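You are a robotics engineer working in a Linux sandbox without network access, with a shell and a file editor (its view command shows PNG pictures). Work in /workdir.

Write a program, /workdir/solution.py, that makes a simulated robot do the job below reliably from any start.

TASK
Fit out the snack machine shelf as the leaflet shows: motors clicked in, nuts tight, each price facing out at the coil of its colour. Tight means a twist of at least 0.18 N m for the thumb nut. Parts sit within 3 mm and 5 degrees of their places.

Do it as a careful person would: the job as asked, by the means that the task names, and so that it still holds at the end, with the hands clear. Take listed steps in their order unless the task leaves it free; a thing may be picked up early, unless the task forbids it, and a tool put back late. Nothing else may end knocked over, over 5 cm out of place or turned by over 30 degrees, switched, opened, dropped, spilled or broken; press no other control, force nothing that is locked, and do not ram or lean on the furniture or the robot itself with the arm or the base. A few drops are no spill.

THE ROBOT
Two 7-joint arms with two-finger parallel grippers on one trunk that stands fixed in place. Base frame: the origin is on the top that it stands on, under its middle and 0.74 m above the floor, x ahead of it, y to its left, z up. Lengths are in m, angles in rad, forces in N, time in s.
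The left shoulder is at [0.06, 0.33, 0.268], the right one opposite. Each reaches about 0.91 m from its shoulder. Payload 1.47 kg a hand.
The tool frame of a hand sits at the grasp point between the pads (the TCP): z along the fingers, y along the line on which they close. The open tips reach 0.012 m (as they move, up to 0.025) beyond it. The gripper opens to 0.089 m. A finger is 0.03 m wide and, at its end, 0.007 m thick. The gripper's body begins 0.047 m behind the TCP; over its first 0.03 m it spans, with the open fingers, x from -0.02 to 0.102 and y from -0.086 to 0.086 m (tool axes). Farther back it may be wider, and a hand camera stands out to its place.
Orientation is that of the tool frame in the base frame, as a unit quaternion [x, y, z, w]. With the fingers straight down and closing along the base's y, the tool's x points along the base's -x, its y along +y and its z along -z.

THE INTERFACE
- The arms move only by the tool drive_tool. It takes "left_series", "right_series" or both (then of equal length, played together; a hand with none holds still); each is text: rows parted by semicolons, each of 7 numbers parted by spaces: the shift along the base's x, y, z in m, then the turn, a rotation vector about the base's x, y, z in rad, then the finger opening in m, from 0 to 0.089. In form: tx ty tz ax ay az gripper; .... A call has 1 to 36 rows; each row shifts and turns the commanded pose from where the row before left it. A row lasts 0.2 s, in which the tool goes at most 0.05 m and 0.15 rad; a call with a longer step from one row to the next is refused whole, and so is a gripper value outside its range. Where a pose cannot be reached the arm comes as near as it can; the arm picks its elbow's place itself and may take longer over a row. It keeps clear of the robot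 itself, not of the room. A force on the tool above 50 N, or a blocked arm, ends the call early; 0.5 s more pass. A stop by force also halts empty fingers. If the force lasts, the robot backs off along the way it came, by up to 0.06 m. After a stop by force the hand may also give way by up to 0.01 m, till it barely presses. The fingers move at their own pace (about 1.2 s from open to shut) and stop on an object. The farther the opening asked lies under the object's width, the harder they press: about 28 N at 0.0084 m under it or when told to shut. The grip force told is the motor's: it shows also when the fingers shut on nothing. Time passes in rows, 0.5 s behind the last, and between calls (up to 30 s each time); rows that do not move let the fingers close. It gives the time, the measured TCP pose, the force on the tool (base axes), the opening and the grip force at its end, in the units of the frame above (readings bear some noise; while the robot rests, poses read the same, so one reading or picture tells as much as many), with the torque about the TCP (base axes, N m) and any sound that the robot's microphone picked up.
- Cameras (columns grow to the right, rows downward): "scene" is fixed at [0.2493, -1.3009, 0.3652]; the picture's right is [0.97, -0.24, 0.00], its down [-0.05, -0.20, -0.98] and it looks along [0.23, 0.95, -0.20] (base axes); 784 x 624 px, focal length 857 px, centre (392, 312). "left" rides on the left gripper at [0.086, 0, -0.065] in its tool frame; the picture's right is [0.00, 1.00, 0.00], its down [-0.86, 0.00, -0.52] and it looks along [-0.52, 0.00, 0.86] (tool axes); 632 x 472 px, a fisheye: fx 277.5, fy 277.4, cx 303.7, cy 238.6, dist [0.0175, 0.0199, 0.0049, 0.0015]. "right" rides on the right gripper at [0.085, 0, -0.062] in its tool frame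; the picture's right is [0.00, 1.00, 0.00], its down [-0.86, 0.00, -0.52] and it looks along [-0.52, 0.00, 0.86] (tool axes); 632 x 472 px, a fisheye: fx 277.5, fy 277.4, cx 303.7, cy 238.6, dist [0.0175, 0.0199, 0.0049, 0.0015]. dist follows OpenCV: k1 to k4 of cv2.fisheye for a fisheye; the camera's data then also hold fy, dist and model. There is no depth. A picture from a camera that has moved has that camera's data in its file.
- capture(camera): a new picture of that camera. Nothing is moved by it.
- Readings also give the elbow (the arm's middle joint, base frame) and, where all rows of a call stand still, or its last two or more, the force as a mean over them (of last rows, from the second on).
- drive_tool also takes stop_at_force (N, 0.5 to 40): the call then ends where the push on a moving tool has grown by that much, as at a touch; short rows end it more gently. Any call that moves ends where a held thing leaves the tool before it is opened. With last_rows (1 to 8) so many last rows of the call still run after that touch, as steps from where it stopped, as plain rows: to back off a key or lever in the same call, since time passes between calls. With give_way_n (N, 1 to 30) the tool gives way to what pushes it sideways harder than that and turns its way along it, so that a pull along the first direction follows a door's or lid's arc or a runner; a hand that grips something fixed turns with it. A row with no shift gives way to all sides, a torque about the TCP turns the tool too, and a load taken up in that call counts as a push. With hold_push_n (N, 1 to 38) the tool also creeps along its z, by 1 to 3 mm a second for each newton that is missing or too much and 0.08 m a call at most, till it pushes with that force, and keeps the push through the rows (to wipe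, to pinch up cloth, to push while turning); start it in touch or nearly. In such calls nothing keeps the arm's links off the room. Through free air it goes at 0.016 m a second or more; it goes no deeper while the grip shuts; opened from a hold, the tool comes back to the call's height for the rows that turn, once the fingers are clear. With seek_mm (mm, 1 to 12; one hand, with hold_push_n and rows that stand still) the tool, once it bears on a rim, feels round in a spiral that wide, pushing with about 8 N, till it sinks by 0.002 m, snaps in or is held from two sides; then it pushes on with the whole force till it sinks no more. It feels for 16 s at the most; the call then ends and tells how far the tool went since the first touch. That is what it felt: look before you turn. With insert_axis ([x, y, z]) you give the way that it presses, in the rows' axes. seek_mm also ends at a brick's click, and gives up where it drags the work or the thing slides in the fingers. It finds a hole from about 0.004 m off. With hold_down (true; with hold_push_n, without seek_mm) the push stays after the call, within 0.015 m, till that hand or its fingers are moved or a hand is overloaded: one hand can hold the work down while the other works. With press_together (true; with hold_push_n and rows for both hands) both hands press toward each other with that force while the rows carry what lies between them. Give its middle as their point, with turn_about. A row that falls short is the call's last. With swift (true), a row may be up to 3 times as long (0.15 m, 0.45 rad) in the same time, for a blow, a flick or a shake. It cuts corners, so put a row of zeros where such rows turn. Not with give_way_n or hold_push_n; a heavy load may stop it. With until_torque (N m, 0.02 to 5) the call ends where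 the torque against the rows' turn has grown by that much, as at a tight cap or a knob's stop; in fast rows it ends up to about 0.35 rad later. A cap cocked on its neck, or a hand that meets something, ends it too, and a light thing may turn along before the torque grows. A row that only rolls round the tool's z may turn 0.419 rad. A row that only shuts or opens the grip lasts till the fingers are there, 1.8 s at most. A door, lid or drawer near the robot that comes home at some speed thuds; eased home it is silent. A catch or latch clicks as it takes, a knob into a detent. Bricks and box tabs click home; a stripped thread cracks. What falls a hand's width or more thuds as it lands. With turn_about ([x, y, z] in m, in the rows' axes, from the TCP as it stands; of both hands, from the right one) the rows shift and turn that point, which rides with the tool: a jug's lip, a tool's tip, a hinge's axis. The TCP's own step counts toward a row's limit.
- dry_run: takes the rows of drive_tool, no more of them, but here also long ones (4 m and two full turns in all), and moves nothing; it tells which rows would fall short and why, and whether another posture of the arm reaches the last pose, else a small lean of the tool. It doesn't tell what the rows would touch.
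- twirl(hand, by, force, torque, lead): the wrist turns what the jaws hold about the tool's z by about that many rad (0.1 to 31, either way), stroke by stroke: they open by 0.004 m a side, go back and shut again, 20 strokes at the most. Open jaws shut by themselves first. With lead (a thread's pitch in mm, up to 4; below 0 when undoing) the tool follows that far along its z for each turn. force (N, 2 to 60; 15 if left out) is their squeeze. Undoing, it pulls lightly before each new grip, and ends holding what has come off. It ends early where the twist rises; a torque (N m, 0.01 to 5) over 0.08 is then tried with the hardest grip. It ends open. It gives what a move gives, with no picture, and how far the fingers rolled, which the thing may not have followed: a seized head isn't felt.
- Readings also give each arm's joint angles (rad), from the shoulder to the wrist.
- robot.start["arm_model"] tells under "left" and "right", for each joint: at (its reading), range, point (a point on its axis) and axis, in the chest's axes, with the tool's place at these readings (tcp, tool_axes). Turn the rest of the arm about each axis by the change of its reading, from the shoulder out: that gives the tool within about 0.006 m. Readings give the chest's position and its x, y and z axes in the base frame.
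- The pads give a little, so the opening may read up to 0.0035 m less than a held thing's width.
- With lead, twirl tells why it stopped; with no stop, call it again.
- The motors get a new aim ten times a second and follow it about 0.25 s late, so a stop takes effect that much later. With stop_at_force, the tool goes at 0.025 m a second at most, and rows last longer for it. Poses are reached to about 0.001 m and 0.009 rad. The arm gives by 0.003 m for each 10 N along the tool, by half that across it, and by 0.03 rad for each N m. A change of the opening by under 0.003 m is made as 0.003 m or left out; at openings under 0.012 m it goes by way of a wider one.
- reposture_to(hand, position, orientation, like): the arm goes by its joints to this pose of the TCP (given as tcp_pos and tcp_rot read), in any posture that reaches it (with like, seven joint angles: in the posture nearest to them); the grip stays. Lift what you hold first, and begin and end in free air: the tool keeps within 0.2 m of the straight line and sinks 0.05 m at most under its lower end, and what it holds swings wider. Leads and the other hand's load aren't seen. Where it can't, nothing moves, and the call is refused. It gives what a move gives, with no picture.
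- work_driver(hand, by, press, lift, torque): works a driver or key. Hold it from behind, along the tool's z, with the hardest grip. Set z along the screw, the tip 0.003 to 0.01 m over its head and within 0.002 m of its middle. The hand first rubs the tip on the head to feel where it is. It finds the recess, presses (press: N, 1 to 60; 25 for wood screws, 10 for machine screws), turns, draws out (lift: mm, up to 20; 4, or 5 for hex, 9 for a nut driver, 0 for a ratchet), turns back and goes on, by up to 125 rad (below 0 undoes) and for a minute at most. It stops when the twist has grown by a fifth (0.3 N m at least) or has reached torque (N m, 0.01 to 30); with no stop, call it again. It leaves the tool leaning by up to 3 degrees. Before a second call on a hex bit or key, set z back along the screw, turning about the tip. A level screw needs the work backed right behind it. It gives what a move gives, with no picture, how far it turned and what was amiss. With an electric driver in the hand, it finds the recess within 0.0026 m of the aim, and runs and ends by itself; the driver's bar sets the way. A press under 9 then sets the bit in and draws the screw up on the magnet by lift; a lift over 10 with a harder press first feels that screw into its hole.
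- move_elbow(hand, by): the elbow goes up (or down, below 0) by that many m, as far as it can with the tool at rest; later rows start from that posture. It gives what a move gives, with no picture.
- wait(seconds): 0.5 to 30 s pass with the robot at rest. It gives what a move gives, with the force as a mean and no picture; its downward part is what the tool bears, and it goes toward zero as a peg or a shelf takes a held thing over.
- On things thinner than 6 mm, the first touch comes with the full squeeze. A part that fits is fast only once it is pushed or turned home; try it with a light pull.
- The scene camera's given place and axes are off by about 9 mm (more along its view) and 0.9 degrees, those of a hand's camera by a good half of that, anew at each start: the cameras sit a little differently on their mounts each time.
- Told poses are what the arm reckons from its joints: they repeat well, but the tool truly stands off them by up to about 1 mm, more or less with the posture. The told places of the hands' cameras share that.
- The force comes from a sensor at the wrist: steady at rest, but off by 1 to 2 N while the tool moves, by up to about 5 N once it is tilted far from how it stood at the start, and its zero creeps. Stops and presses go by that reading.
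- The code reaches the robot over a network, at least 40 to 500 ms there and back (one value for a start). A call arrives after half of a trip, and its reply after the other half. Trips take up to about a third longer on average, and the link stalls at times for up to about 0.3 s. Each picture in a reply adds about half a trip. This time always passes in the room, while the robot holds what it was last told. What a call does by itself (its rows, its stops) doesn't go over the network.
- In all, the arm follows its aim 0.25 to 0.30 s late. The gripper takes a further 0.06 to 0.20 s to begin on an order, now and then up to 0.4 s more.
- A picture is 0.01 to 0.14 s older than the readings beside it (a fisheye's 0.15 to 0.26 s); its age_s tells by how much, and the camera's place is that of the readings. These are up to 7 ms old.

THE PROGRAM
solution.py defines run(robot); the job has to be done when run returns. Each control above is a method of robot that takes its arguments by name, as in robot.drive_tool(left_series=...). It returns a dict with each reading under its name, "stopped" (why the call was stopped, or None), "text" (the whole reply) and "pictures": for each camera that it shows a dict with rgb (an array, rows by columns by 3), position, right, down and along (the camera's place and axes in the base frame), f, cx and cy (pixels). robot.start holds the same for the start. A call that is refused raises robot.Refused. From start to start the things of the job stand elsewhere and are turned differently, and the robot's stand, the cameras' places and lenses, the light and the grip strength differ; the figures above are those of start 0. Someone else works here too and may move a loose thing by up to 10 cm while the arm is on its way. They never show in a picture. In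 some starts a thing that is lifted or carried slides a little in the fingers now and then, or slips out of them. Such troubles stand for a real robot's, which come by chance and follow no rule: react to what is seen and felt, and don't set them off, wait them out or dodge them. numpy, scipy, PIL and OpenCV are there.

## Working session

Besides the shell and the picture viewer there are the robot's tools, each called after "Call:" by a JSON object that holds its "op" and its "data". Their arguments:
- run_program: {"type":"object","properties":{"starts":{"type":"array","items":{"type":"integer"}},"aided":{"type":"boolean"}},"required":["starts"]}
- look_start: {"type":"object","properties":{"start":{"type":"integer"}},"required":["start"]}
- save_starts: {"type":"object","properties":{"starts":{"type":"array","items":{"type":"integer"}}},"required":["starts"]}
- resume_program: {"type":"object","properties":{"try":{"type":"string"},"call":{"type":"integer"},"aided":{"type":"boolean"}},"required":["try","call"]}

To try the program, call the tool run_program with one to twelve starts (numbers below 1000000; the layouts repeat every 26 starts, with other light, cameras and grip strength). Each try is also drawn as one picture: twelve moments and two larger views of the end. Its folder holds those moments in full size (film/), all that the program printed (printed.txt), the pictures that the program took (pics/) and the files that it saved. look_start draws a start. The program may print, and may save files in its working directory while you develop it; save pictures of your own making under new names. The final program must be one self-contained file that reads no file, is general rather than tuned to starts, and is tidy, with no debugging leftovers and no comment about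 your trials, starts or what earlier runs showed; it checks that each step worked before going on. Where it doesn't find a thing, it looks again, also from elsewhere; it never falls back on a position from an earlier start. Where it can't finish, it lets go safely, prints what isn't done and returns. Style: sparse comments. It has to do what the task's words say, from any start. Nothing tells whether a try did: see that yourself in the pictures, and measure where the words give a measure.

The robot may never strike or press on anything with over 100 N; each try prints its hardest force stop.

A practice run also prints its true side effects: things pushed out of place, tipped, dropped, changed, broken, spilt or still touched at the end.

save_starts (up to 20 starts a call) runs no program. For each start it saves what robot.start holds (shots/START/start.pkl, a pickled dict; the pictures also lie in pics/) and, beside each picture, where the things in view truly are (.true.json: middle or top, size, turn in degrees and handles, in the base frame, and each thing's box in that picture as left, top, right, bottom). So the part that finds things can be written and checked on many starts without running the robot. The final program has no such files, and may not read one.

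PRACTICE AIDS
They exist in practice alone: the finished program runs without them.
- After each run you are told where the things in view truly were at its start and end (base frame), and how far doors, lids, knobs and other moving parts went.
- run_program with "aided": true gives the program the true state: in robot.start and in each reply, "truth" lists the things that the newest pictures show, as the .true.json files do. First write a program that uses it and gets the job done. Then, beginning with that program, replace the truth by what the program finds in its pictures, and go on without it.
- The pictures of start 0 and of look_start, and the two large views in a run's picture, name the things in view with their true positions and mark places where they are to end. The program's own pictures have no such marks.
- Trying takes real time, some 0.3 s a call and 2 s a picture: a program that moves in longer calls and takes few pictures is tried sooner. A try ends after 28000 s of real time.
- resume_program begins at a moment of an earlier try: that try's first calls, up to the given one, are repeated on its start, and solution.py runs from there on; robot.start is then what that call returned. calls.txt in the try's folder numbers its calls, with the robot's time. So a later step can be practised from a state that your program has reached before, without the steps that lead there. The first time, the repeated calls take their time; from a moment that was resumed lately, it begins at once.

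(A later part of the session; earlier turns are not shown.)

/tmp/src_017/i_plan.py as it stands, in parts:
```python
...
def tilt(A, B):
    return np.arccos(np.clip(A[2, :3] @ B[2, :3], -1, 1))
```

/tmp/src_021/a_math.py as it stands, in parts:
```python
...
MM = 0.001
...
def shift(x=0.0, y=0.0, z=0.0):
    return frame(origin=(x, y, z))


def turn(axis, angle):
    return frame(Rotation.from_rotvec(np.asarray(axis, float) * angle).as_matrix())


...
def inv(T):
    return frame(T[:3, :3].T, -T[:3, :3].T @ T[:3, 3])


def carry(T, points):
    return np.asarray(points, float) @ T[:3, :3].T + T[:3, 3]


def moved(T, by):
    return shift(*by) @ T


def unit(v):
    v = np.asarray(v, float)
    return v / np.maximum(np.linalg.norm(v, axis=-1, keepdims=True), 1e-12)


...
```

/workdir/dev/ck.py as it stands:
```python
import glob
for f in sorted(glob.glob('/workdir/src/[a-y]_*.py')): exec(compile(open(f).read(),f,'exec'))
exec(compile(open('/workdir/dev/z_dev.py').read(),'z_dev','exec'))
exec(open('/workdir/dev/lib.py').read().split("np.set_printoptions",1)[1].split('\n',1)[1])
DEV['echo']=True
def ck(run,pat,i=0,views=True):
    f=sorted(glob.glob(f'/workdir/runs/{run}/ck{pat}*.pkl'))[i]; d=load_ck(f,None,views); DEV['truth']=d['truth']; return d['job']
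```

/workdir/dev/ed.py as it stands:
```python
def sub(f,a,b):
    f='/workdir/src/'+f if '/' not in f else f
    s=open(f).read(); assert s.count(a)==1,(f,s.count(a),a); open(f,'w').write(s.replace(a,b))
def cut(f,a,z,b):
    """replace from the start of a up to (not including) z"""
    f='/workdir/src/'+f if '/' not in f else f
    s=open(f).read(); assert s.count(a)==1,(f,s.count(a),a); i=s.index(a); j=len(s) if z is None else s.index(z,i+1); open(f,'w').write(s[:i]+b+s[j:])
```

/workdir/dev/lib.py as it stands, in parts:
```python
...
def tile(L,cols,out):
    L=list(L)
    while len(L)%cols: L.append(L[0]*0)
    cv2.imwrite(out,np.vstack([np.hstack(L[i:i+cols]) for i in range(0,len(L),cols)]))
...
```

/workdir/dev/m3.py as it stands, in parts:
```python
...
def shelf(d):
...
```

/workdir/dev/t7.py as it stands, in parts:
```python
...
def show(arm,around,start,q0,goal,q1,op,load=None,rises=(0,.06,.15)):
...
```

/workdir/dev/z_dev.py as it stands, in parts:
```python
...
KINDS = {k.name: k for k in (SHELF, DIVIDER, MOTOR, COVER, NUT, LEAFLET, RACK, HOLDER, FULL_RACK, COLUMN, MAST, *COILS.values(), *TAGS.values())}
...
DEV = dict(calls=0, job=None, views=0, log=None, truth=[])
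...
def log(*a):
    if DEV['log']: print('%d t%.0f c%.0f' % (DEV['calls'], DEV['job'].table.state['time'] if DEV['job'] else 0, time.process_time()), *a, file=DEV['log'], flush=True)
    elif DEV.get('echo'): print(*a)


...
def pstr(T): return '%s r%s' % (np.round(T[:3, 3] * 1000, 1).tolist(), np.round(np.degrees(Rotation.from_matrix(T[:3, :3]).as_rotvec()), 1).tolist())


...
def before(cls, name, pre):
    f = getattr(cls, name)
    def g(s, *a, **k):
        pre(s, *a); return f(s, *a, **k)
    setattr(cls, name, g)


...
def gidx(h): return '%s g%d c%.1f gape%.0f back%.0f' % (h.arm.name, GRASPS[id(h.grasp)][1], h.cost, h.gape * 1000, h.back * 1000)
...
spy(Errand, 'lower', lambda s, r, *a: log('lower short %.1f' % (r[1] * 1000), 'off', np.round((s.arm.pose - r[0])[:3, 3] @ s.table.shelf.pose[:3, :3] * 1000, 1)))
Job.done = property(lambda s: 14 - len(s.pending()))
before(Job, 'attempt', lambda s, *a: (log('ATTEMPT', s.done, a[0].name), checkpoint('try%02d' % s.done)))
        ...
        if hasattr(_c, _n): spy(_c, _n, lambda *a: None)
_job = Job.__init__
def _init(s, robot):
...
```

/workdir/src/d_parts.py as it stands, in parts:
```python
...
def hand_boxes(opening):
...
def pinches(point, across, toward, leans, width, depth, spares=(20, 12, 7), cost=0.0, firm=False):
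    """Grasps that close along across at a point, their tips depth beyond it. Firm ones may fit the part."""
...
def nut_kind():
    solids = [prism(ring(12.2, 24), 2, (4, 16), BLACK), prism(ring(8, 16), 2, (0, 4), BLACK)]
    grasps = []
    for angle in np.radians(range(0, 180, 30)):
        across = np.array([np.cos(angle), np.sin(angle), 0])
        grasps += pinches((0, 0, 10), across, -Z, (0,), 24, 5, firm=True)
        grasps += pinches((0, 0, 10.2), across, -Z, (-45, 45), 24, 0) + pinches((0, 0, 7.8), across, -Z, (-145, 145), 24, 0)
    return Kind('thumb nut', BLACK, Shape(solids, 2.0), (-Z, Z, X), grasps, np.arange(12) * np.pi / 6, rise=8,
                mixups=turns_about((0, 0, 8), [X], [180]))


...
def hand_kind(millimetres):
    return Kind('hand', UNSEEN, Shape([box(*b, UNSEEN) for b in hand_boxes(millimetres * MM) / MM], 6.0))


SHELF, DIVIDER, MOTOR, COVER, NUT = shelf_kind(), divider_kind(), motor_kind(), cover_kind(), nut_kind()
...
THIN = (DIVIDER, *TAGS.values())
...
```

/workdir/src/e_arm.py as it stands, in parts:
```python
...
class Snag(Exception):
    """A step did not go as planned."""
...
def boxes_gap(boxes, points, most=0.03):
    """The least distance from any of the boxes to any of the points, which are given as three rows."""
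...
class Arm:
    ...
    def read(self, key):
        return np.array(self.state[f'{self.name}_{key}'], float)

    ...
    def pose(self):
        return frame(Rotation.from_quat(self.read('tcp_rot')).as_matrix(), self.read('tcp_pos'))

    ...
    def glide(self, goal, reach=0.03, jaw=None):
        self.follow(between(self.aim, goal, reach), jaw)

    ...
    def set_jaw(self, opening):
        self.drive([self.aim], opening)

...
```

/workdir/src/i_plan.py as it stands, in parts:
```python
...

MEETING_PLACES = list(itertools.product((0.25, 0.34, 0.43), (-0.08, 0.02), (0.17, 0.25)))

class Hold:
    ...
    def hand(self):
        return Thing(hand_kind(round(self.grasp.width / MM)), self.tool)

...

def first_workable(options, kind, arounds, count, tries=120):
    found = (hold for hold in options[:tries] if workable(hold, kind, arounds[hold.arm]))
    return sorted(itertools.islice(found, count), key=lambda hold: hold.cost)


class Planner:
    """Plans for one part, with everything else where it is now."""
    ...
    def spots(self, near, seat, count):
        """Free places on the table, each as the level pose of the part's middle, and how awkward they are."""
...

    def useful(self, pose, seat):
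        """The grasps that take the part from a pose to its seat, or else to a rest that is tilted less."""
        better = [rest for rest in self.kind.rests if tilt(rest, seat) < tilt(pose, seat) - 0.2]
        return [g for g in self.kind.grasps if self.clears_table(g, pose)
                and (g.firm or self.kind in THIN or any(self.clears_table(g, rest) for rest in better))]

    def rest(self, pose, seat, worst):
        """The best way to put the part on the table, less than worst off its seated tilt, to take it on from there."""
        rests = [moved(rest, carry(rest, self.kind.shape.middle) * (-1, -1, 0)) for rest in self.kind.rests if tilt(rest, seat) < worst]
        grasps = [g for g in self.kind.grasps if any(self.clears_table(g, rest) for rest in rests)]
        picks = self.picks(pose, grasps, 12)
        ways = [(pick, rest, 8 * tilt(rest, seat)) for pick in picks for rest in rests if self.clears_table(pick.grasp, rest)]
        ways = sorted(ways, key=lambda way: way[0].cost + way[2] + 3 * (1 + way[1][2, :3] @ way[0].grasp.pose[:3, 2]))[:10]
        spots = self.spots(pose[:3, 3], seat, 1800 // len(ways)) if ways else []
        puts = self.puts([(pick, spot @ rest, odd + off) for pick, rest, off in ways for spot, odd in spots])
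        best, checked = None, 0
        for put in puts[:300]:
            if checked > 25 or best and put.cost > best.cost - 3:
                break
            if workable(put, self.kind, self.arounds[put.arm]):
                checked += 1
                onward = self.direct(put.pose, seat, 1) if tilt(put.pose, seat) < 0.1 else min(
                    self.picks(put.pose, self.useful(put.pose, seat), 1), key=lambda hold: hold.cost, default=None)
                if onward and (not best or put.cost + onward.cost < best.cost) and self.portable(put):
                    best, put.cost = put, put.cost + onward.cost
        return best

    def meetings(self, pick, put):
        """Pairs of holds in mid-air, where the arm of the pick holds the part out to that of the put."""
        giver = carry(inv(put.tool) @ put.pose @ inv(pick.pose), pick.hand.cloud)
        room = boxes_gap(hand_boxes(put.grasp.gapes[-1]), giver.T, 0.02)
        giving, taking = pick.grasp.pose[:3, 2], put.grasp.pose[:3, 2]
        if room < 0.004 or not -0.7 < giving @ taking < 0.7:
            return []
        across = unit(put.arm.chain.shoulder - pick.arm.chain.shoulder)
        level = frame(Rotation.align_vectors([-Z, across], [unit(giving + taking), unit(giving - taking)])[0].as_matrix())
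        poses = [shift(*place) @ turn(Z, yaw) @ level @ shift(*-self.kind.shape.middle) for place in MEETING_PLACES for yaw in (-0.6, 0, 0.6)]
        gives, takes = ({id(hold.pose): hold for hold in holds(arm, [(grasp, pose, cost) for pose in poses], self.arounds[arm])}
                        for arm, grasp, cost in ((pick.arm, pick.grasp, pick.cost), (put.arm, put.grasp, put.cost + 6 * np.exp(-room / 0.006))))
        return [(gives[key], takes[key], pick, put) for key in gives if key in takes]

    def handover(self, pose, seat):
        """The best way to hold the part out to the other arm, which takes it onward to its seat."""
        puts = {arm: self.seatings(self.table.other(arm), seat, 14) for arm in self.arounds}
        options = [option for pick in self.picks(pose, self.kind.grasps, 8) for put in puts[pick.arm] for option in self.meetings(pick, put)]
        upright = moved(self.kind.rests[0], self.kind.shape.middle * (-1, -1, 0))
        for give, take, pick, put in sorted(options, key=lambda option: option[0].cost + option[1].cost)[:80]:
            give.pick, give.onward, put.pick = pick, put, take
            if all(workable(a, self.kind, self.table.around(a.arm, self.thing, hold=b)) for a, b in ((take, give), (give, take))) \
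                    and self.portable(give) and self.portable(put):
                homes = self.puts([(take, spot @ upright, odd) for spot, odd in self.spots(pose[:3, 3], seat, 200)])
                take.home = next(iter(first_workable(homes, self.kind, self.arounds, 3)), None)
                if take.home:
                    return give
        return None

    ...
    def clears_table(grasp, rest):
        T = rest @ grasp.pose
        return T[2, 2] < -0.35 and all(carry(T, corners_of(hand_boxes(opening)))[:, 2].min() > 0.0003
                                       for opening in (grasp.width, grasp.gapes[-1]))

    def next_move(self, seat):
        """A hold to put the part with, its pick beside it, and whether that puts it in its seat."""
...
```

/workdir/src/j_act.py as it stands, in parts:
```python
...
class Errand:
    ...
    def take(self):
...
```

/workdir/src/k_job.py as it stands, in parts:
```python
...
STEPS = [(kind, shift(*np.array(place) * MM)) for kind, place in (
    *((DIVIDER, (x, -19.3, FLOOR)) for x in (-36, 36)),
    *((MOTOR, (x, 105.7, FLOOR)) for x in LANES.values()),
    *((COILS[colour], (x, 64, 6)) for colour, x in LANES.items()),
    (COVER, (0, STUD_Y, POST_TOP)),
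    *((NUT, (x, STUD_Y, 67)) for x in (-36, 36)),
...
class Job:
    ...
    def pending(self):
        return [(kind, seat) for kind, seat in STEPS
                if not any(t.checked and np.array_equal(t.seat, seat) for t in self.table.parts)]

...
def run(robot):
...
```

```bash
cd /workdir && cat > dev/t19.py <<'E'
exec(open('/workdir/dev/ck.py').read())
DEV['echo']=False
name,ri=sys.argv[1],int(sys.argv[2]); kind=KINDS[name]; step=[i for i,(k,s) in enumerate(STEPS) if k is kind][0]
job=ck('021_start35','*_try%02d'%step,views=False); tb=job.table
seat=tb.shelf.pose@STEPS[step][1]; th=[t for t in tb.parts if t.kind is kind and t.seat is None][0]; th.lost=False
def timed(cls,n,show):
    f=getattr(cls,n)
    def g(*a,**k):
        t=time.time(); r=f(*a,**k); s=show(r,*a)
        if s: print('   ',n,'%.1fs'%(time.time()-t),s)
        return r
    setattr(cls,n,g)
timed(Planner,'portable',lambda r,s,put:'%s %s q %s -> %s'%(r,gidx(put),put.pick.q,put.q))
timed(Planner,'rest',lambda r,*a:str(r and gidx(r))); timed(Planner,'handover',lambda r,*a:str(r and gidx(r))); timed(Planner,'direct',lambda r,*a:len(a)<4 and str(r and gidx(r)))
timed(Planner,'picks',lambda r,s,pose,*a:pose is th.pose and str([gidx(h) for h in r][:8]))
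timed(Planner,'meetings',lambda r,s,a,b:r and '%s | %s: %d'%(gidx(a),gidx(b),len(r)) if len(sys.argv)>4 else '')
rest=kind.rests[ri]; spot=Planner(tb,th).spots(np.array([.4,-.4,0]),seat,30)[0][0]
for yaw in map(float,sys.argv[3].split(',')):
    th.pose=shift(*spot[:3,3])@turn(Z,yaw)@moved(rest,carry(rest,kind.shape.middle)*(-1,-1,0)); print('yaw',yaw,pstr(th.pose))
    Planner(tb,th).next_move(seat)
E
export OMP_NUM_THREADS=1; python3 dev/t19.py "red price tag" 1 0,1,2,3,4,5 2>&1 | cut -c1-220 | grep -v "direct\|picks" | head -60;  python3 dev/t19.py "thumb nut" 2 0 | cut -c1-260 | head
```

```text
yaw 0.0 [153.7, -826.9, 2.6] r[90.0, 0.0, 0.0]
    rest 0.0s None
    portable 0.2s True right g8 c4.7 gape66 back85 q [-1.88  0.53  0.5   2.05 -0.41  0.66 -2.68] -> [ 0.23 -0.27  0.    2.39  0.93  1.03  1.3 ]
    portable 0.1s True left g0 c1.7 gape25 back85 q [ 0.64 -0.06  0.    2.19  0.99  0.75 -0.03] -> [1.19 0.66 0.   1.63 0.   0.85 2.76]
    handover 2.4s right g8 c4.7 gape66 back85
yaw 1.0 [140.2, -834.3, 2.6] r[81.7, 44.7, 44.7]
    rest 0.0s None
    portable 0.2s True right g8 c2.0 gape66 back85 q [-1.4   0.47  0.    2.05  0.    0.62  2.31] -> [ 0.23 -0.27  0.    2.39  0.93  1.03  1.3 ]
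    portable 0.1s True left g0 c1.7 gape25 back85 q [ 0.64 -0.06  0.    2.19  0.99  0.75 -0.03] -> [1.19 0.66 0.   1.63 0.   0.85 2.76]
    handover 2.5s right g8 c2.0 gape66 back85
yaw 2.0 [139.1, -849.6, 2.6] r[55.8, 87.0, 87.0]
    rest 0.0s None
    portable 0.2s True right g8 c2.0 gape66 back85 q [-1.4   0.49  0.    2.03  0.    0.63  1.31] -> [ 0.23 -0.27  0.    2.39  0.93  1.03  1.3 ]
    portable 0.1s True left g0 c1.7 gape25 back85 q [ 0.64 -0.06  0.    2.19  0.99  0.75 -0.03] -> [1.19 0.66 0.   1.63 0.   0.85 2.76]
    handover 2.5s right g8 c2.0 gape66 back85
yaw 3.0 [151.4, -858.7, 2.6] r[8.7, 123.1, 123.1]
    rest 0.0s None
    portable 0.2s True right g8 c2.0 gape66 back85 q [-1.39  0.5   0.    2.01  0.    0.63  0.32] -> [ 0.23 -0.27  0.    2.39  0.93  1.03  1.3 ]
    portable 0.1s True left g0 c1.7 gape25 back85 q [ 0.64 -0.06  0.    2.19  0.99  0.75 -0.03] -> [1.19 0.66 0.   1.63 0.   0.85 2.76]
    portable 0.1s True right g8 c2.0 gape66 back85 q [-1.39  0.5   0.    2.01  0.    0.63  0.32] -> [ 0.51 -0.15  0.    2.3   0.99  0.83  1.43]
    portable 0.1s True left g0 c1.7 gape25 back85 q [ 0.4  -0.22  0.    2.34  0.96  0.92 -0.17] -> [1.19 0.66 0.   1.63 0.   0.85 2.76]
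    portable 0.1s True right g8 c2.0 gape66 back85 q [-1.39  0.5   0.    2.01  0.    0.63  0.32] -> [ 0.31 -0.6   0.    2.67  0.91  1.02  1.4 ]
    portable 0.1s True left g0 c1.7 gape25 back85 q [ 0.81 -0.29  0.    2.44  1.01  0.62  0.07] -> [1.19 0.66 0.   1.63 0.   0.85 2.76]
    portable 0.1s True right g8 c2.0 gape66 back85 q [-1.39  0.5   0.    2.01  0.    0.63  0.32] -> [ 0.66 -0.42  0.    2.56  1.    0.73  1.54]
    portable 0.1s True left g0 c1.7 gape25 back85 q [ 0.53 -0.52  0.    2.61  0.95  0.85 -0.05] -> [1.19 0.66 0.   1.63 0.   0.85 2.76]
    portable 0.1s True right g8 c2.1 gape66 back85 q [-1.39  0.5   0.    2.01  0.    0.63  0.32] -> [ 0.53 -0.01  0.    2.36  1.18  0.72  1.19]
    portable 0.1s True left g1 c0.9 gape25 back85 q [ 0.43 -0.08  0.    2.41  1.12  0.79  2.75] -> [ 1.19  0.66  0.    1.63  0.    0.85 -0.38]
    portable 0.1s True right g8 c2.3 gape66 back85 q [-1.39  0.5   0.    2.01  0.    0.63  0.32] -> [ 0.69 -0.92  0.    2.98  0.57  0.38  2.4 ]
    portable 0.1s True left g0 c1.7 gape25 back85 q [ 0.62  0.01  0.    2.07  0.86  1.21 -0.36] -> [1.19 0.66 0.   1.63 0.   0.85 2.76]
    portable 0.1s True right g8 c2.0 gape66 back85 q [-1.39  0.5   0.    2.01  0.    0.63  0.32] -> [ 0.26 -0.13  0.    2.47  1.07  0.89  1.08]
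    portable 0.1s True left g0 c1.7 gape25 back85 q [ 0.66  0.07  0.    2.25  1.2   0.64 -0.28] -> [1.19 0.66 0.   1.63 0.   0.85 2.76]
    portable 0.1s True right g8 c2.1 gape66 back85 q [-1.39  0.5   0.    2.01  0.    0.63  0.32] -> [ 0.53 -0.01  0.    2.36  1.18  0.72  1.19]
    portable 0.1s True left g0 c1.7 gape25 back85 q [ 0.43 -0.08  0.    2.41  1.12  0.79 -0.39] -> [1.19 0.66 0.   1.63 0.   0.85 2.76]
    portable 0.1s True right g8 c2.4 gape66 back85 q [-1.39  0.5   0.    2.01  0.    0.63  0.32] -> [ 0.54 -0.53  0.    2.7   0.94  0.37  1.92]
    portable 0.1s True left g0 c1.7 gape25 back85 q [ 0.51  0.26  0.    1.75  0.81  1.33 -0.38] -> [1.19 0.66 0.   1.63 0.   0.85 2.76]
    portable 0.1s True right g8 c2.1 gape66 back85 q [-1.39  0.5   0.    2.01  0.    0.63  0.32] -> [ 0.36 -0.44  0.    2.77  1.09  0.84  1.15]
    portable 0.1s True left g0 c1.7 gape25 back85 q [ 0.84 -0.13  0.    2.49  1.31  0.51 -0.27] -> [1.19 0.66 0.   1.63 0.   0.85 2.76]
    portable 0.1s True right g8 c2.3 gape66 back85 q [-1.39  0.5   0.    2.01  0.    0.63  0.32] -> [ 0.69 -0.92  0.    2.98  0.57  0.38  2.4 ]
    portable 0.1s True left g1 c0.9 gape25 back85 q [0.61 0.01 0.   2.07 0.86 1.21 2.78] -> [ 1.19  0.66  0.    1.63  0.    0.85 -0.38]
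    portable 0.1s True right g8 c2.4 gape66 back85 q [-1.39  0.5   0.    2.01  0.    0.63  0.32] -> [ 0.54 -0.53  0.    2.7   0.94  0.37  1.92]
    portable 0.1s True left g1 c0.9 gape25 back85 q [0.51 0.26 0.   1.75 0.81 1.33 2.76] -> [ 1.19  0.66  0.    1.63  0.    0.85 -0.38]
    portable 0.1s True right g8 c2.2 gape66 back85 q [-1.39  0.5   0.    2.01  0.    0.63  0.32] -> [ 0.7  -0.25  0.    2.62  1.27  0.6   1.23]
    portable 0.1s True left g0 c1.7 gape25 back85 q [ 0.57 -0.36  0.    2.69  1.17  0.7  -0.33] -> [1.19 0.66 0.   1.63 0.   0.85 2.76]
    portable 0.1s True right g8 c2.0 gape66 back85 q [-1.39  0.5   0.    2.01  0.    0.63  0.32] -> [ 0.23 -0.26  0.    2.39  0.93  1.03  0.95]
    portable 0.1s True left g2 c2.1 gape25 back85 q [ 0.64 -0.07  0.    2.21  0.99  0.75 -0.03] -> [1.18 0.51 0.   2.   0.41 0.33 2.38]
    portable 0.1s True right g8 c2.0 gape66 back85 q [-1.39  0.5   0.    2.01  0.    0.63  0.32] -> [ 0.5  -0.14  0.    2.29  0.99  0.83  1.08]
    portable 0.1s True left g2 c2.1 gape25 back85 q [ 0.4  -0.23  0.    2.35  0.95  0.92 -0.16] -> [1.18 0.51 0.   2.   0.41 0.33 2.38]
    portable 0.2s True right g8 c2.2 gape66 back85 q [-1.39  0.5   0.    2.01  0.    0.63  0.32] -> [ 0.7  -0.25  0.    2.62  1.27  0.6   1.23]
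    portable 0.1s True left g1 c0.9 gape25 back85 q [ 0.57 -0.36  0.    2.69  1.17  0.7   2.81] -> [ 1.19  0.66  0.    1.63  0.    0.85 -0.38]
    portable 0.1s True right g8 c2.0 gape66 back85 q [-1.39  0.5   0.    2.01  0.    0.63  0.32] -> [ 0.31 -0.59  0.    2.66  0.92  1.02  1.05]
    portable 0.1s True left g2 c2.1 gape25 back85 q [ 0.81 -0.31  0.    2.45  1.    0.62  0.08] -> [1.18 0.51 0.   2.   0.41 0.33 2.38]
    portable 0.2s True right g8 c1.9 gape66 back85 q [-1.39  0.5   0.    2.01  0.    0.63  0.32] -> [0.4  0.18 0.   1.86 0.78 1.37 1.1 ]
    portable 0.1s True left g1 c0.9 gape25 back85 q [ 0.71 -0.41  0.    2.62  0.85  0.25 -2.59] -> [ 1.19  0.66  0.    1.63  0.    0.85 -0.38]
    portable 0.1s True right g8 c2.2 gape66 back85 q [-1.39  0.5   0.    2.01  0.    0.63  0.32] -> [ 0.68 -0.92  0.    2.97  0.58  0.38  2.03]
    portable 0.1s True left g2 c2.1 gape25 back85 q [ 0.61 -0.01  0.    2.08  0.85  1.22 -0.36] -> [1.18 0.51 0.   2.   0.41 0.33 2.38]
    portable 0.1s True right g8 c2.0 gape66 back85 q [-1.39  0.5   0.    2.01  0.    0.63  0.32] -> [ 0.65 -0.41  0.    2.56  1.    0.73  1.19]
    portable 0.1s True left g2 c2.1 gape25 back85 q [ 0.53 -0.54  0.    2.62  0.94  0.86 -0.04] -> [1.18 0.51 0.   2.   0.41 0.33 2.38]
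    portable 0.1s True right g8 c2.0 gape66 back85 q [-1.39  0.5   0.    2.01  0.    0.63  0.32] -> [ 0.26 -0.12  0.    2.47  1.07  0.89  0.73]
    portable 0.1s True left g2 c2.1 gape25 back85 q [ 0.66  0.06  0.    2.26  1.2   0.64 -0.28] -> [1.18 0.51 0.   2.   0.41 0.33 2.38]
    portable 0.1s True right g8 c2.1 gape66 back85 q [-1.39  0.5   0.    2.01  0.    0.63  0.32] -> [ 0.53 -0.    0.    2.35  1.18  0.72  0.84]
yaw 0.0 [145.7, -842.9, 12.2] r[0.0, 90.0, 0.0]
    picks 0.0s []
    direct 0.0s None
    picks 0.1s []
    rest 0.1s None
    picks 0.2s ['right g32 c2.1 gape44 back85', 'right g37 c4.7 gape44 back85']
    handover 0.7s None
    picks 0.2s ['right g32 c2.1 gape44 back85', 'right g37 c4.7 gape44 back85']
    rest 2.6s None
    picks 0.2s ['right g32 c2.1 gape44 back85', 'right g37 c4.7 gape44 back85']
```

```bash
cd /workdir && python3 - <<'E'
exec(open('/workdir/dev/ed.py').read())
sub('d_parts.py',"pinches((0, 0, 10.2), across, -Z, (-45, 45), 24, 0)","pinches((0, 0, 9), across, -Z, (-35, 35), 24, 0)")
sub('i_plan.py',"self.spots(pose[:3, 3], seat, 200)])","self.spots(take.pose[:3, 3], seat, 300)])")
E
export OMP_NUM_THREADS=1; (timeout 560 python3 dev/t18.py "thumb nut" "red price tag" > /tmp/a.txt 2>&1 & timeout 560 python3 dev/t19.py divider 1 0,2,4 > /tmp/b.txt 2>&1; wait); cat /tmp/a.txt; cut -c1-200 /tmp/b.txt | head -50
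```

```text
thumb nut 0 tilt0 Fr11:1 (1s) | Fr41:2 (1s)
thumb nut 1 tilt180 rr37:26>90 rr32:10>0 Fr31:2 (22s) | rr18:36>180 rr37:26>90 rr32:10>0 Fr21:2 (28s)
thumb nut 2 tilt90 rr32:13>0 Fr31:1 (18s) | rr32:12>0 Fr21:2 (15s)
red price tag 0 tilt0 Fr1:2 (0s) | Fr1:3 (0s)
red price tag 1 tilt90 rr8:2>45 H0:5/2 (2s) | rr9:15>90 rr9:15>90 rr9:15>90 rr9:15>90 rr8:3>45 H0:5/2 (27s)
red price tag 2 tilt90 rr7:3>45 H1:4/1 (2s) | rr7:2>45 H1:4/1 (3s)
yaw 0.0 [125.7, -842.9, 2.0] r[0.0, 90.0, 0.0]
    picks 0.0s []
    direct 0.0s None
    picks 0.0s []
    rest 0.0s None
    picks 0.2s ['right g61 c0.4 gape76 back85', 'right g65 c0.9 gape76 back85', 'right g69 c1.0 gape76 back85', 'right g73 c1.4 gape76 back85', 'right g77 c1.4 gape76 back85', 'right g60 c3.1 gape76 b
    portable 0.2s True right g77 c2.7 gape76 back85 q [-1.37  0.37  0.    2.23 -0.    0.54  0.2 ] -> [ 0.26 -0.43  0.    2.55  0.93  1.02 -0.52]
    portable 0.1s True left g5 c1.1 gape24 back85 q [ 0.64 -0.07  0.    2.21  0.99  0.75 -0.03] -> [ 1.14  0.83  0.    1.35 -0.31  0.88 -1.82]
    handover 8.7s right g77 c2.7 gape76 back85
yaw 2.0 [165.3, -868.4, 2.0] r[-87.0, 55.8, 87.0]
    picks 0.0s []
    direct 0.0s None
    picks 0.0s []
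    rest 0.0s None
    picks 0.2s ['right g61 c0.4 gape76 back85', 'right g60 c0.4 gape76 back85', 'right g69 c0.9 gape76 back85', 'right g68 c0.9 gape76 back85', 'right g65 c1.0 gape76 back85', 'right g64 c1.0 gape76 b
    portable 0.2s True right g77 c2.7 gape76 back85 q [-1.48  0.52  0.    1.98  0.    0.64 -1.91] -> [ 0.26 -0.43  0.    2.55  0.93  1.02 -0.52]
    portable 0.1s True left g5 c1.1 gape24 back85 q [ 0.64 -0.07  0.    2.21  0.99  0.75 -0.03] -> [ 1.14  0.83  0.    1.35 -0.31  0.88 -1.82]
    handover 9.5s right g77 c2.7 gape76 back85
yaw 4.0 [172.0, -821.7, 2.0] r[98.1, 44.9, -98.1]
    picks 0.0s []
    direct 0.0s None
    picks 0.0s []
    rest 0.0s None
    picks 0.2s ['right g61 c0.4 gape76 back85', 'right g60 c0.4 gape76 back85', 'right g69 c0.9 gape76 back85', 'right g68 c0.9 gape76 back85', 'right g65 c1.0 gape76 back85', 'right g64 c1.0 gape76 b
    portable 0.2s True right g77 c2.7 gape76 back85 q [-1.34  0.59  0.    1.87  0.    0.69  2.52] -> [ 0.26 -0.43  0.    2.55  0.93  1.02 -0.52]
    portable 0.1s True left g5 c1.1 gape24 back85 q [ 0.64 -0.07  0.    2.21  0.99  0.75 -0.03] -> [ 1.14  0.83  0.    1.35 -0.31  0.88 -1.82]
    handover 9.0s right g77 c2.7 gape76 back85
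```

```bash
cd /workdir && python3 - <<'E'
exec(open('/workdir/dev/ed.py').read())
cut('i_plan.py',"        giver = carry(inv(put.tool)","        across = unit(put.arm",'''        room, giving, taking = room_between(pick.grasp, put.grasp), pick.grasp.pose[:3, 2], put.grasp.pose[:3, 2]
        if room < HANDS_APART:
            return []
''')
sub('i_plan.py',"def first_workable(",'''@functools.lru_cache(None)
def room_between(giving, taking):
    """The gap between two hands on one part, provided that both can point downward."""
    giver = carry(inv(taking.pose) @ giving.pose, hand_kind(round(giving.width / MM)).shape.cloud)
    return boxes_gap(hand_boxes(taking.gapes[-1]), giver.T, 0.02) * (abs(giving.pose[:3, 2] @ taking.pose[:3, 2]) < 0.7)


def first_workable(''')
sub('i_plan.py',"MEETING_PLACES = ","HANDS_APART = 0.004\nMEETING_PLACES = ")
cut('i_plan.py',"    def useful(self","    def rest(self",'''    def useful(self, pose, seat):
        """The grasps that take the part from a pose to its seat, to a rest that is tilted less or to the other hand."""
        better = [rest for rest in self.kind.rests if tilt(rest, seat) < tilt(pose, seat) - 0.2]
        takers = [g for g in self.kind.grasps if g.firm and self.kind in (*THIN, COVER)]
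        return [g for g in self.kind.grasps if self.clears_table(g, pose)
                and (g.firm or any(self.clears_table(g, rest) for rest in better)
                     or any(room_between(g, taker) >= HANDS_APART for taker in takers))]

''')
sub('/workdir/dev/z_dev.py',"_job = Job.__init__","""DROP = {}
ONLY = None
if ONLY: STEPS[:] = [STEPS[i] for i in ONLY]
def _drop(e):
    if DROP.get(e.kind.name, 0) > 0 and not e.returns and e.put is not e.pick:
        DROP[e.kind.name] -= 1; a = e.arm; log('FORCED DROP', e.kind.name)
        a.glide(moved(a.aim, 0.06 * Z)); away = unit((e.put.tool - a.aim)[:3, 3] * (1, 1, 0))
        a.glide(moved(a.aim, np.random.uniform(0.02, 0.1) * away)); a.set_jaw(0.04); a.set_jaw(0.0); raise Snag('dropped')
before(Errand, 'bring', _drop)
_job = Job.__init__""")
sub('/workdir/dev/z_dev.py',"lambda s: 14 - len(s.pending())","lambda s: len(STEPS) - len(s.pending())")
E
cat dev/mk.sh; sed -i "s/^DROP = .*/DROP = {'divider': 1, 'red price tag': 1, 'yellow price tag': 1}/; s/^ONLY = .*/ONLY = [0, 11, 12]/" dev/z_dev.py && dev/mk.sh && export OMP_NUM_THREADS=1 && python3 dev/t18.py "red price tag"
```

```text
#!/bin/bash
cd /workdir; cat src/[a-y]_*.py dev/z_dev.py > solution.py
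[ -n "$1" ] && echo "RESUME = '/workdir/$1'" >> solution.py
python3 -m py_compile solution.py
red price tag 0 tilt0 Fr0:2 (0s) | Fr5:3 (1s)
red price tag 1 tilt90 rr8:6>45 H0:5/2 (2s) | rr8:5>45 H0:5/2 (2s)
red price tag 2 tilt90 rl7:18>90 rr7:5>45 H1:4/1 (11s) | rr7:3>45 H1:4/1 (3s)
```

Call:
{"op": "run_program", "data": {"starts": [35,39,26], "aided": true}}

```text
start 35: the program ran to its end; ended at 697 s after 276 calls; force stops 0; side effects: none; picture: runs/022_start35/film.png
truly, at the start (base frame, m): snack machine shelf middle [0.406, -0.304, 0.039], turned -90.0 degrees; lane divider middle [0.444, 0.181, 0.036], turned -74.0 degrees; lane divider middle [0.456, 0.138, 0.036], turned -74.0 degrees; red snack coil middle [0.435, -0.051, 0.028], turned -90.0 degrees; red price tag middle [0.311, -0.583, 0.021], turned -85.0 degrees; yellow snack coil middle [0.349, 0.03, 0.028], turned -91.0 degrees; yellow price tag middle [0.202, -0.593, 0.021], turned -85.0 degrees; green snack coil middle [0.415, -0.128, 0.028], turned 91.0 degrees; green price tag middle [0.257, -0.588, 0.021], turned -85.0 degrees; motor cover middle [0.518, -0.646, 0.011], turned -111.0 degrees; coil motor middle [0.215, -0.466, 0.02], turned 42.0 degrees; coil motor middle [0.318, -0.495, 0.02], turned -64.0 degrees; coil motor middle [0.501, -0.467, 0.02], turned -13.0 degrees; thumb nut middle [0.342, -0.777, 0.008], turned -170.0 degrees; thumb nut middle [0.318, -0.663, 0.008], turned 139.0 degrees; divider rack middle [0.45, 0.16, 0.011], turned -74.0 degrees
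truly, at the end (base frame, m): snack machine shelf middle [0.406, -0.304, 0.039], turned -90.0 degrees; lane divider middle [0.387, -0.268, 0.034], turned -90.0 degrees; lane divider middle [0.428, 0.073, 0.002], turned 74.0 degrees; red snack coil middle [0.44, -0.079, 0.028], turned -92.0 degrees; red price tag middle [0.336, -0.53, 0.005], turned -147.0 degrees; yellow snack coil middle [0.348, 0.028, 0.028], turned -92.0 degrees; yellow price tag middle [0.202, -0.593, 0.021], turned -85.0 degrees; green snack coil middle [0.415, -0.134, 0.028], turned 86.0 degrees; green price tag middle [0.257, -0.588, 0.021], turned -85.0 degrees; motor cover middle [0.518, -0.646, 0.011], turned -111.0 degrees; coil motor middle [0.215, -0.466, 0.02], turned 42.0 degrees; coil motor middle [0.318, -0.495, 0.02], turned -64.0 degrees; coil motor middle [0.501, -0.467, 0.02], turned -13.0 degrees; thumb nut middle [0.342, -0.777, 0.008], turned -170.0 degrees; thumb nut middle [0.318, -0.663, 0.008], turned 139.0 degrees; price tag holder middle [0.257, -0.588, 0.008], turned -85.0 degrees
divider: dropped
divider: something has moved
divider: no way to take it
divider: no way to take it
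divider: something has moved
red price tag: dropped
red price tag: no way to take it
red price tag: no way to take it
red price tag: no way to take it
red price tag: no way to take it
red price tag: no way to take it
red price tag: no way to take it
red price tag: no way to take it
red price tag: no way to take it
red price tag: no way to take it
red price tag: no way to take it
red price tag: no way to take it
red price tag: no way to take it
red price tag: no way to take it
Stopped: the red price tag cannot be fitted
Not done: red price tag, yellow price tag

start 39: the program ran to its end; ended at 213 s after 98 calls; force stops 0; side effects: none; picture: runs/022_start39/film.png
truly, at the start (base frame, m): snack machine shelf middle [0.323, -0.088, 0.039], turned -44.0 degrees; lane divider middle [-0.089, 0.177, 0.036], turned -11.0 degrees; red snack coil middle [0.151, 0.087, 0.028], turned -45.0 degrees; red price tag middle [0.542, -0.291, 0.021], turned -62.0 degrees; yellow snack coil middle [0.107, 0.165, 0.028], turned -51.0 degrees; yellow price tag middle [0.445, -0.343, 0.021], turned -62.0 degrees; green snack coil middle [0.189, 0.01, 0.028], turned -47.0 degrees; green price tag middle [0.494, -0.317, 0.021], turned -62.0 degrees; motor cover middle [0.693, -0.219, 0.011], turned 78.0 degrees; coil motor middle [0.317, -0.392, 0.02], turned -135.0 degrees; coil motor middle [0.364, -0.283, 0.02], turned -129.0 degrees; coil motor middle [0.505, -0.143, 0.02], turned 145.0 degrees; thumb nut middle [0.313, -0.484, 0.008], turned 36.0 degrees; thumb nut middle [0.602, -0.431, 0.008], turned 136.0 degrees; leaflet middle [0.518, 0.128, 0.133], turned -50.0 degrees; price tag holder middle [0.494, -0.317, 0.008], turned -62.0 degrees
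truly, at the end (base frame, m): snack machine shelf middle [0.323, -0.088, 0.039], turned -44.0 degrees; lane divider middle [-0.09, 0.177, 0.036], turned -10.0 degrees; lane divider middle [-0.013, 0.18, 0.015], turned 80.0 degrees; red snack coil middle [0.151, 0.087, 0.028], turned -45.0 degrees; red price tag middle [0.542, -0.291, 0.021], turned -62.0 degrees; yellow snack coil middle [0.107, 0.165, 0.028], turned -51.0 degrees; yellow price tag middle [0.445, -0.343, 0.021], turned -62.0 degrees; green snack coil middle [0.189, 0.01, 0.028], turned -47.0 degrees; green price tag middle [0.494, -0.317, 0.021], turned -62.0 degrees; motor cover middle [0.693, -0.219, 0.011], turned 78.0 degrees; coil motor middle [0.317, -0.392, 0.02], turned -135.0 degrees; coil motor middle [0.364, -0.283, 0.02], turned -129.0 degrees; coil motor middle [0.505, -0.143, 0.02], turned 145.0 degrees; thumb nut middle [0.313, -0.484, 0.008], turned 36.0 degrees; thumb nut middle [0.602, -0.431, 0.008], turned 136.0 degrees; divider rack middle [-0.068, 0.173, 0.011], turned -10.0 degrees
divider: dropped
divider: no place to look from
divider: no place to look from
divider: no place to look from
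divider: no place to look from
divider: no place to look from
divider: no place to look from
divider: no place to look from
divider: no place to look from
divider: no place to look from
divider: no place to look from
divider: no place to look from
divider: no place to look from
divider: no place to look from
Stopped: the divider cannot be fitted
Not done: divider, red price tag, yellow price tag

start 26: the program ran to its end; ended at 362 s after 192 calls; force stops 0; side effects: none; picture: runs/022_start26/film.png
truly, at the start (base frame, m): snack machine shelf middle [0.407, -0.161, 0.039], turned -46.0 degrees; lane divider middle [0.158, 0.264, 0.036], turned -58.0 degrees; lane divider middle [0.181, 0.227, 0.036], turned -58.0 degrees; red snack coil middle [0.222, 0.017, 0.028], turned -45.0 degrees; red price tag middle [0.481, -0.397, 0.021], turned -47.0 degrees; yellow snack coil middle [0.158, 0.072, 0.028], turned -42.0 degrees; yellow price tag middle [0.401, -0.472, 0.021], turned -47.0 degrees; green snack coil middle [0.3, -0.023, 0.028], turned -46.0 degrees; green price tag middle [0.441, -0.435, 0.021], turned -47.0 degrees; motor cover middle [0.818, -0.274, 0.011], turned 171.0 degrees; coil motor middle [0.302, -0.483, 0.02], turned 77.0 degrees; coil motor middle [0.495, -0.295, 0.029], turned -35.0 degrees; coil motor middle [0.59, -0.254, 0.02], turned 28.0 degrees; thumb nut middle [0.594, -0.448, 0.008], turned -162.0 degrees; thumb nut middle [0.622, -0.387, 0.008], turned -25.0 degrees; leaflet middle [0.524, 0.09, 0.133], turned -48.0 degrees
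truly, at the end (base frame, m): snack machine shelf middle [0.407, -0.161, 0.039], turned -46.0 degrees; lane divider middle [0.158, 0.264, 0.036], turned -58.0 degrees; lane divider middle [0.369, -0.148, 0.034], turned -46.0 degrees; red snack coil middle [0.222, 0.017, 0.028], turned -45.0 degrees; red price tag middle [0.441, -0.367, 0.019], turned 140.0 degrees; yellow snack coil middle [0.158, 0.072, 0.028], turned -42.0 degrees; yellow price tag middle [0.401, -0.473, 0.021], turned -48.0 degrees; green snack coil middle [0.3, -0.023, 0.028], turned -46.0 degrees; green price tag middle [0.441, -0.435, 0.021], turned -48.0 degrees; motor cover middle [0.818, -0.274, 0.011], turned 171.0 degrees; coil motor middle [0.302, -0.483, 0.02], turned 77.0 degrees; coil motor middle [0.495, -0.295, 0.029], turned -35.0 degrees; coil motor middle [0.59, -0.254, 0.02], turned 28.0 degrees; thumb nut middle [0.594, -0.448, 0.008], turned -162.0 degrees; thumb nut middle [0.622, -0.387, 0.008], turned -25.0 degrees; price tag holder middle [0.441, -0.436, 0.008], turned -48.0 degrees
divider: dropped
red price tag: dropped
red price tag: no way to take it
red price tag: no way to take it
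red price tag: no way to take it
red price tag: no way to take it
red price tag: no way to take it
red price tag: no way to take it
red price tag: no way to take it
red price tag: no way to take it
red price tag: no way to take it
red price tag: no way to take it
red price tag: no way to take it
red price tag: no way to take it
red price tag: no way to take it
Stopped: the red price tag cannot be fitted
Not done: red price tag, yellow price tag
```

```bash
cd /workdir; for r in 35 26 39; do echo "== $r"; awk '/FORCED/{f=1} f' runs/022_start$r/log.txt | grep -v "snap \(left\|right\)" | grep -v "  \. " | head -42 | cut -c1-170; done
```

```text
== 35
91 t194 c60 FORCED DROP divider
95 t200 c60 SNAG in fit dropped
95 t200 c60 ATTEMPT 0 divider
96 t202 c60 LOSE divider
100 t207 c66 search divider m449 l77 e0.63 c0.68 x391 TILTED ERR [3.0, -244.0, -84.0] yaw165 tilt 154/0
100 t207 c67 PLAN divider final pick right g0 c0.1 gape24 back85 put right g0 c2.0 gape24 back85 lift52 
104 t220 c68 refit False divider [0.0, 0.0, 0.0] [0. 0. 0.] ERR [-0.0, -4.0, -0.0] yaw3 tilt 0/0
104 t220 c68 LOSE divider
104 t220 c68 SNAG in size_up something has moved
104 t220 c68 ATTEMPT 0 divider
104 t220 c74 search divider m139 l0 e0.70 c-0.02 x339  ERR [-2.0, -0.0, -8.0] yaw-180 tilt 0/0
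111 t239 c83 search divider m244 l92 e0.66 c0.35 x437 TILTED ERR [226.0, -151.0, -96.0] yaw-135 tilt 85/0
111 t239 c86 LOSE divider
111 t239 c86 LOSE divider
111 t239 c86 SNAG in plan no way to take it
111 t239 c86 ATTEMPT 0 divider
119 t262 c94 search divider m497 l34 e0.63 c0.74 x310 TILTED ERR [14.0, -231.0, -71.0] yaw-5 tilt 78/0
119 t262 c99 search divider m325 l25 e0.46 c0.25 x398 TILTED ERR [230.0, -171.0, -90.0] yaw3 tilt 109/0
123 t279 c107 search divider m140 l25 e0.39 c0.10 x625  ERR [-48.0, -226.0, -80.0] yaw-14 tilt 180/0
128 t293 c114 search divider m29 l23 e0.52 c-0.16 x252  ERR [161.0, -343.0, -80.0] yaw-105 tilt 180/0
138 t321 c125 search divider m88 l3 e0.28 c0.19 x429  ERR [-89.0, -184.0, 26.0] yaw-55 tilt 0/90
142 t333 c134 search divider m704 l77 e0.28 c0.34 x871 TILTED ERR [243.0, -175.0, -97.0] yaw-15 tilt 71/0
150 t352 c172 search divider m307 l39 e0.41 c0.17 x861  ERR [0.0, -6.0, -0.0] yaw-3 tilt 180/0
155 t389 c207 search divider m73 l13 e0.34 c0.04 x826  ERR [-311.0, -531.0, -80.0] yaw-105 tilt 180/0
159 t424 c247 search divider m955 l22 e0.42 c0.35 x1249 TILTED ERR [236.0, -176.0, -102.0] yaw-22 tilt 82/0
159 t424 c249 LOSE divider
159 t424 c249 LOSE divider
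159 t424 c249 SNAG in plan no way to take it
159 t424 c249 ATTEMPT 0 divider
162 t458 c255 search divider m85 l11 e0.24 c0.10 x371  ERR [-61.0, -198.0, -0.0] yaw-33 tilt 90/90
167 t470 c262 search divider m29 l4 e0.34 c0.16 x182  ERR [272.0, -147.0, -80.0] yaw166 tilt 180/0
172 t484 c270 search divider m85 l33 e0.52 c-0.04 x407 TILTED ERR [225.0, -174.0, -102.0] yaw-54 tilt 92/0
172 t484 c277 search divider m487 l53 e0.76 c0.35 x507 TILTED ERR [0.0, 0.0, 0.0] yaw-3 tilt 13/0
172 t484 c278 PLAN divider final pick left g0 c0.5 gape24 back85 put left g0 c2.5 gape24 back85 lift52 
179 t509 c279 refit True divider [0.4, -0.1, 3.1] [-0.2 -5.8  3. ] ERR [0.0, -5.0, 3.0] yaw-0 tilt 13/0
179 t509 c279 SNAG in size_up something has moved
179 t509 c279 ATTEMPT 0 divider
179 t509 c281 PLAN divider final pick right g0 c0.5 gape24 back85 put right g0 c2.4 gape24 back85 lift52 
188 t552 c315 refit True divider [0.0, 0.0, 0.3] [ 0.1 -0.2  0. ] ERR [0.0, -6.0, 3.0] yaw-0 tilt 13/0
196 t570 c315 gauge_load  [ 0. -0. -0.] [-0.0, 0.0, -0.0] ERR [-1.0, -0.0, 1.0] yaw-0 tilt 0/1
196 t570 c315 gauge_shelf 0.71 [-0.0, -0.2, 0.0] r[-0.0, -0.0, 0.0] view [0.  0.  0.3]
199 t577 c315 lower short 2.4 off [-0.  -0.3  2.4]
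== 26
85 t177 c56 FORCED DROP divider
89 t183 c56 SNAG in fit dropped
89 t183 c56 ATTEMPT 0 divider
90 t184 c56 LOSE divider
95 t191 c63 search divider m525 l12 e0.63 c0.45 x414  ERR [1.0, 0.0, -0.0] yaw0 tilt 0/0
99 t201 c70 search divider m1388 l103 e0.67 c0.58 x799  ERR [0.0, -1.0, -0.0] yaw0 tilt 0/0
99 t201 c70 PLAN divider final pick left g3 c1.6 gape24 back85 put left g3 c3.3 gape24 back85 lift52 
104 t216 c71 refit True divider [-0.0, -0.0, -0.1] [-0.3  0.5 -0. ] ERR [-0.0, -0.0, -0.0] yaw0 tilt 0/0
112 t233 c71 gauge_load  [ 0. -0.  0.] [0.0, -0.0, -0.0] ERR [0.0, -0.0, 0.0] yaw-0 tilt 0/0
112 t233 c71 gauge_shelf 0.82 [0.3, 0.4, 0.0] r[0.0, 0.0, 0.0] view [0.  0.  0.1]
115 t241 c71 lower short 0.0 off [ 0.4 -0.1  0. ]
125 t258 c73 gauge_shelf 0.72 [-1.0, -0.6, 0.0] r[-0.0, -0.0, -0.0] view [ 0.3 -0.1  0.3]
125 t258 c73 inspect divider m690 l-1 e0.78 c0.41 x406  ERR [-1.0, 1.0, -1.0] yaw-0 tilt 1/0 off [-0.1  0.5 -0.6] [-0.0, 0.5, 0.1]
125 t258 c73 ATTEMPT 1 red price tag
125 t258 c73 PLAN red price tag final pick right g1 c0.2 gape25 back85 put right g1 c1.7 gape25 back85 lift32 
129 t264 c74 refit True red price tag [0.0, -0.0, -0.4] [-0.1 -0.5 -0. ] ERR [0.0, -1.0, -0.0] yaw-1 tilt 0/0
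134 t276 c74 FORCED DROP red price tag
138 t281 c74 SNAG in fit dropped
138 t281 c74 ATTEMPT 1 red price tag
139 t283 c74 LOSE red price tag
143 t288 c75 search red price tag m164 l5 e0.88 c0.72 x177  ERR [-0.0, 0.0, -3.0] yaw-179 tilt 0/173
148 t296 c76 search red price tag m455 l17 e0.80 c0.81 x351 TILTED ERR [0.0, -0.0, -0.0] yaw-180 tilt 6/173
153 t305 c78 search red price tag m834 l337 e0.80 c0.79 x560 TILTED ERR [0.0, -0.0, -1.0] yaw1 tilt 173/173
153 t305 c78 LOSE red price tag
153 t305 c78 SNAG in plan no way to take it
153 t305 c78 ATTEMPT 1 red price tag
158 t312 c79 search red price tag m202 l129 e0.71 c0.68 x212  ERR [-0.0, 1.0, -3.0] yaw2 tilt 180/173
158 t312 c79 LOSE red price tag
158 t312 c79 SNAG in plan no way to take it
158 t312 c79 ATTEMPT 1 red price tag
161 t316 c80 search red price tag m201 l132 e0.71 c0.68 x212  ERR [-0.0, 1.0, -3.0] yaw2 tilt 180/173
161 t316 c80 LOSE red price tag
161 t316 c80 SNAG in plan no way to take it
161 t316 c80 ATTEMPT 1 red price tag
164 t320 c82 search red price tag m201 l79 e0.71 c0.68 x212  ERR [-0.0, 1.0, -3.0] yaw2 tilt 180/173
164 t320 c82 LOSE red price tag
164 t320 c82 SNAG in plan no way to take it
164 t320 c82 ATTEMPT 1 red price tag
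167 t325 c83 search red price tag m203 l113 e0.72 c0.67 x212  ERR [-0.0, 1.0, -3.0] yaw2 tilt 180/173
167 t325 c83 LOSE red price tag
167 t325 c83 SNAG in plan no way to take it
167 t325 c83 ATTEMPT 1 red price tag
== 39
91 t174 c58 FORCED DROP divider
95 t179 c58 SNAG in fit dropped
95 t179 c58 ATTEMPT 0 divider
96 t181 c58 LOSE divider
97 t182 c60 SNAG in look no place to look from
97 t182 c60 ATTEMPT 0 divider
97 t182 c63 SNAG in look no place to look from
97 t182 c63 ATTEMPT 0 divider
97 t182 c65 SNAG in look no place to look from
97 t182 c65 ATTEMPT 0 divider
97 t182 c68 SNAG in look no place to look from
97 t182 c68 ATTEMPT 0 divider
97 t182 c71 SNAG in look no place to look from
97 t182 c71 ATTEMPT 0 divider
97 t182 c73 SNAG in look no place to look from
97 t182 c73 ATTEMPT 0 divider
97 t182 c76 SNAG in look no place to look from
97 t182 c76 ATTEMPT 0 divider
97 t182 c79 SNAG in look no place to look from
97 t182 c79 ATTEMPT 0 divider
97 t182 c82 SNAG in look no place to look from
97 t182 c82 ATTEMPT 0 divider
97 t182 c84 SNAG in look no place to look from
97 t182 c84 ATTEMPT 0 divider
97 t182 c87 SNAG in look no place to look from
97 t182 c87 ATTEMPT 0 divider
97 t182 c90 SNAG in look no place to look from
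97 t182 c90 ATTEMPT 0 divider
97 t182 c93 SNAG in look no place to look from
98 t213 c93 END done 0 MB 226
```

```bash
cd /workdir && cat > dev/tile.py <<'E'
import sys,cv2,numpy as np,glob
# tile.py run call call ...
t=[]
for a in sys.argv[1:]:
    if ':' in a: run,a=a.split(':')
    fs=sorted(glob.glob(f'/workdir/runs/{run}/pics/*.png'),key=lambda f:abs(int(f.split('/')[-1].split('_')[0])-int(a)))
    im=cv2.resize(cv2.imread(fs[0]),(632,472)); cv2.putText(im,run[-7:]+' '+fs[0].split('/')[-1][:-4],(5,20),0,.6,(0,0,255),2); t.append(im)
n=3 if len(t)>4 else 2
while len(t)%n: t.append(t[0]*0)
cv2.imwrite('/workdir/v/a.png',np.vstack([np.hstack(t[i:i+n]) for i in range(0,len(t),n)]))
E
ls runs/022_start35/pics | grep png | sed -n 18,50p | tr '\n' ' '; ls runs/022_start26/pics | grep png | sed -n 24,34p | tr '\n' ' '; python3 dev/tile.py 022_start35:100 104 111 172 240 022_start26:153
```

```text
092_right.png 106_right.png 123_right.png 128_right.png 136_left.png 145_left.png 150_left.png 156_right.png 167_left.png 172_left.png 181_right.png 187_left.png 192_right.png 196_right.png 201_right.png 207_right.png 215_left.png 225_right.png 234_right.png 243_left.png 248_right.png 260_right.png 264_right.png 279_right.png 282_right.png 285_right.png 288_right.png 291_right.png 294_right.png 298_right.png 301_right.png 304_right.png 307_right.png 151_right.png 155_right.png 171_right.png 177_right.png 182_right.png 188_right.png 191_right.png 194_right.png 197_right.png 201_right.png 204_right.png 
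```

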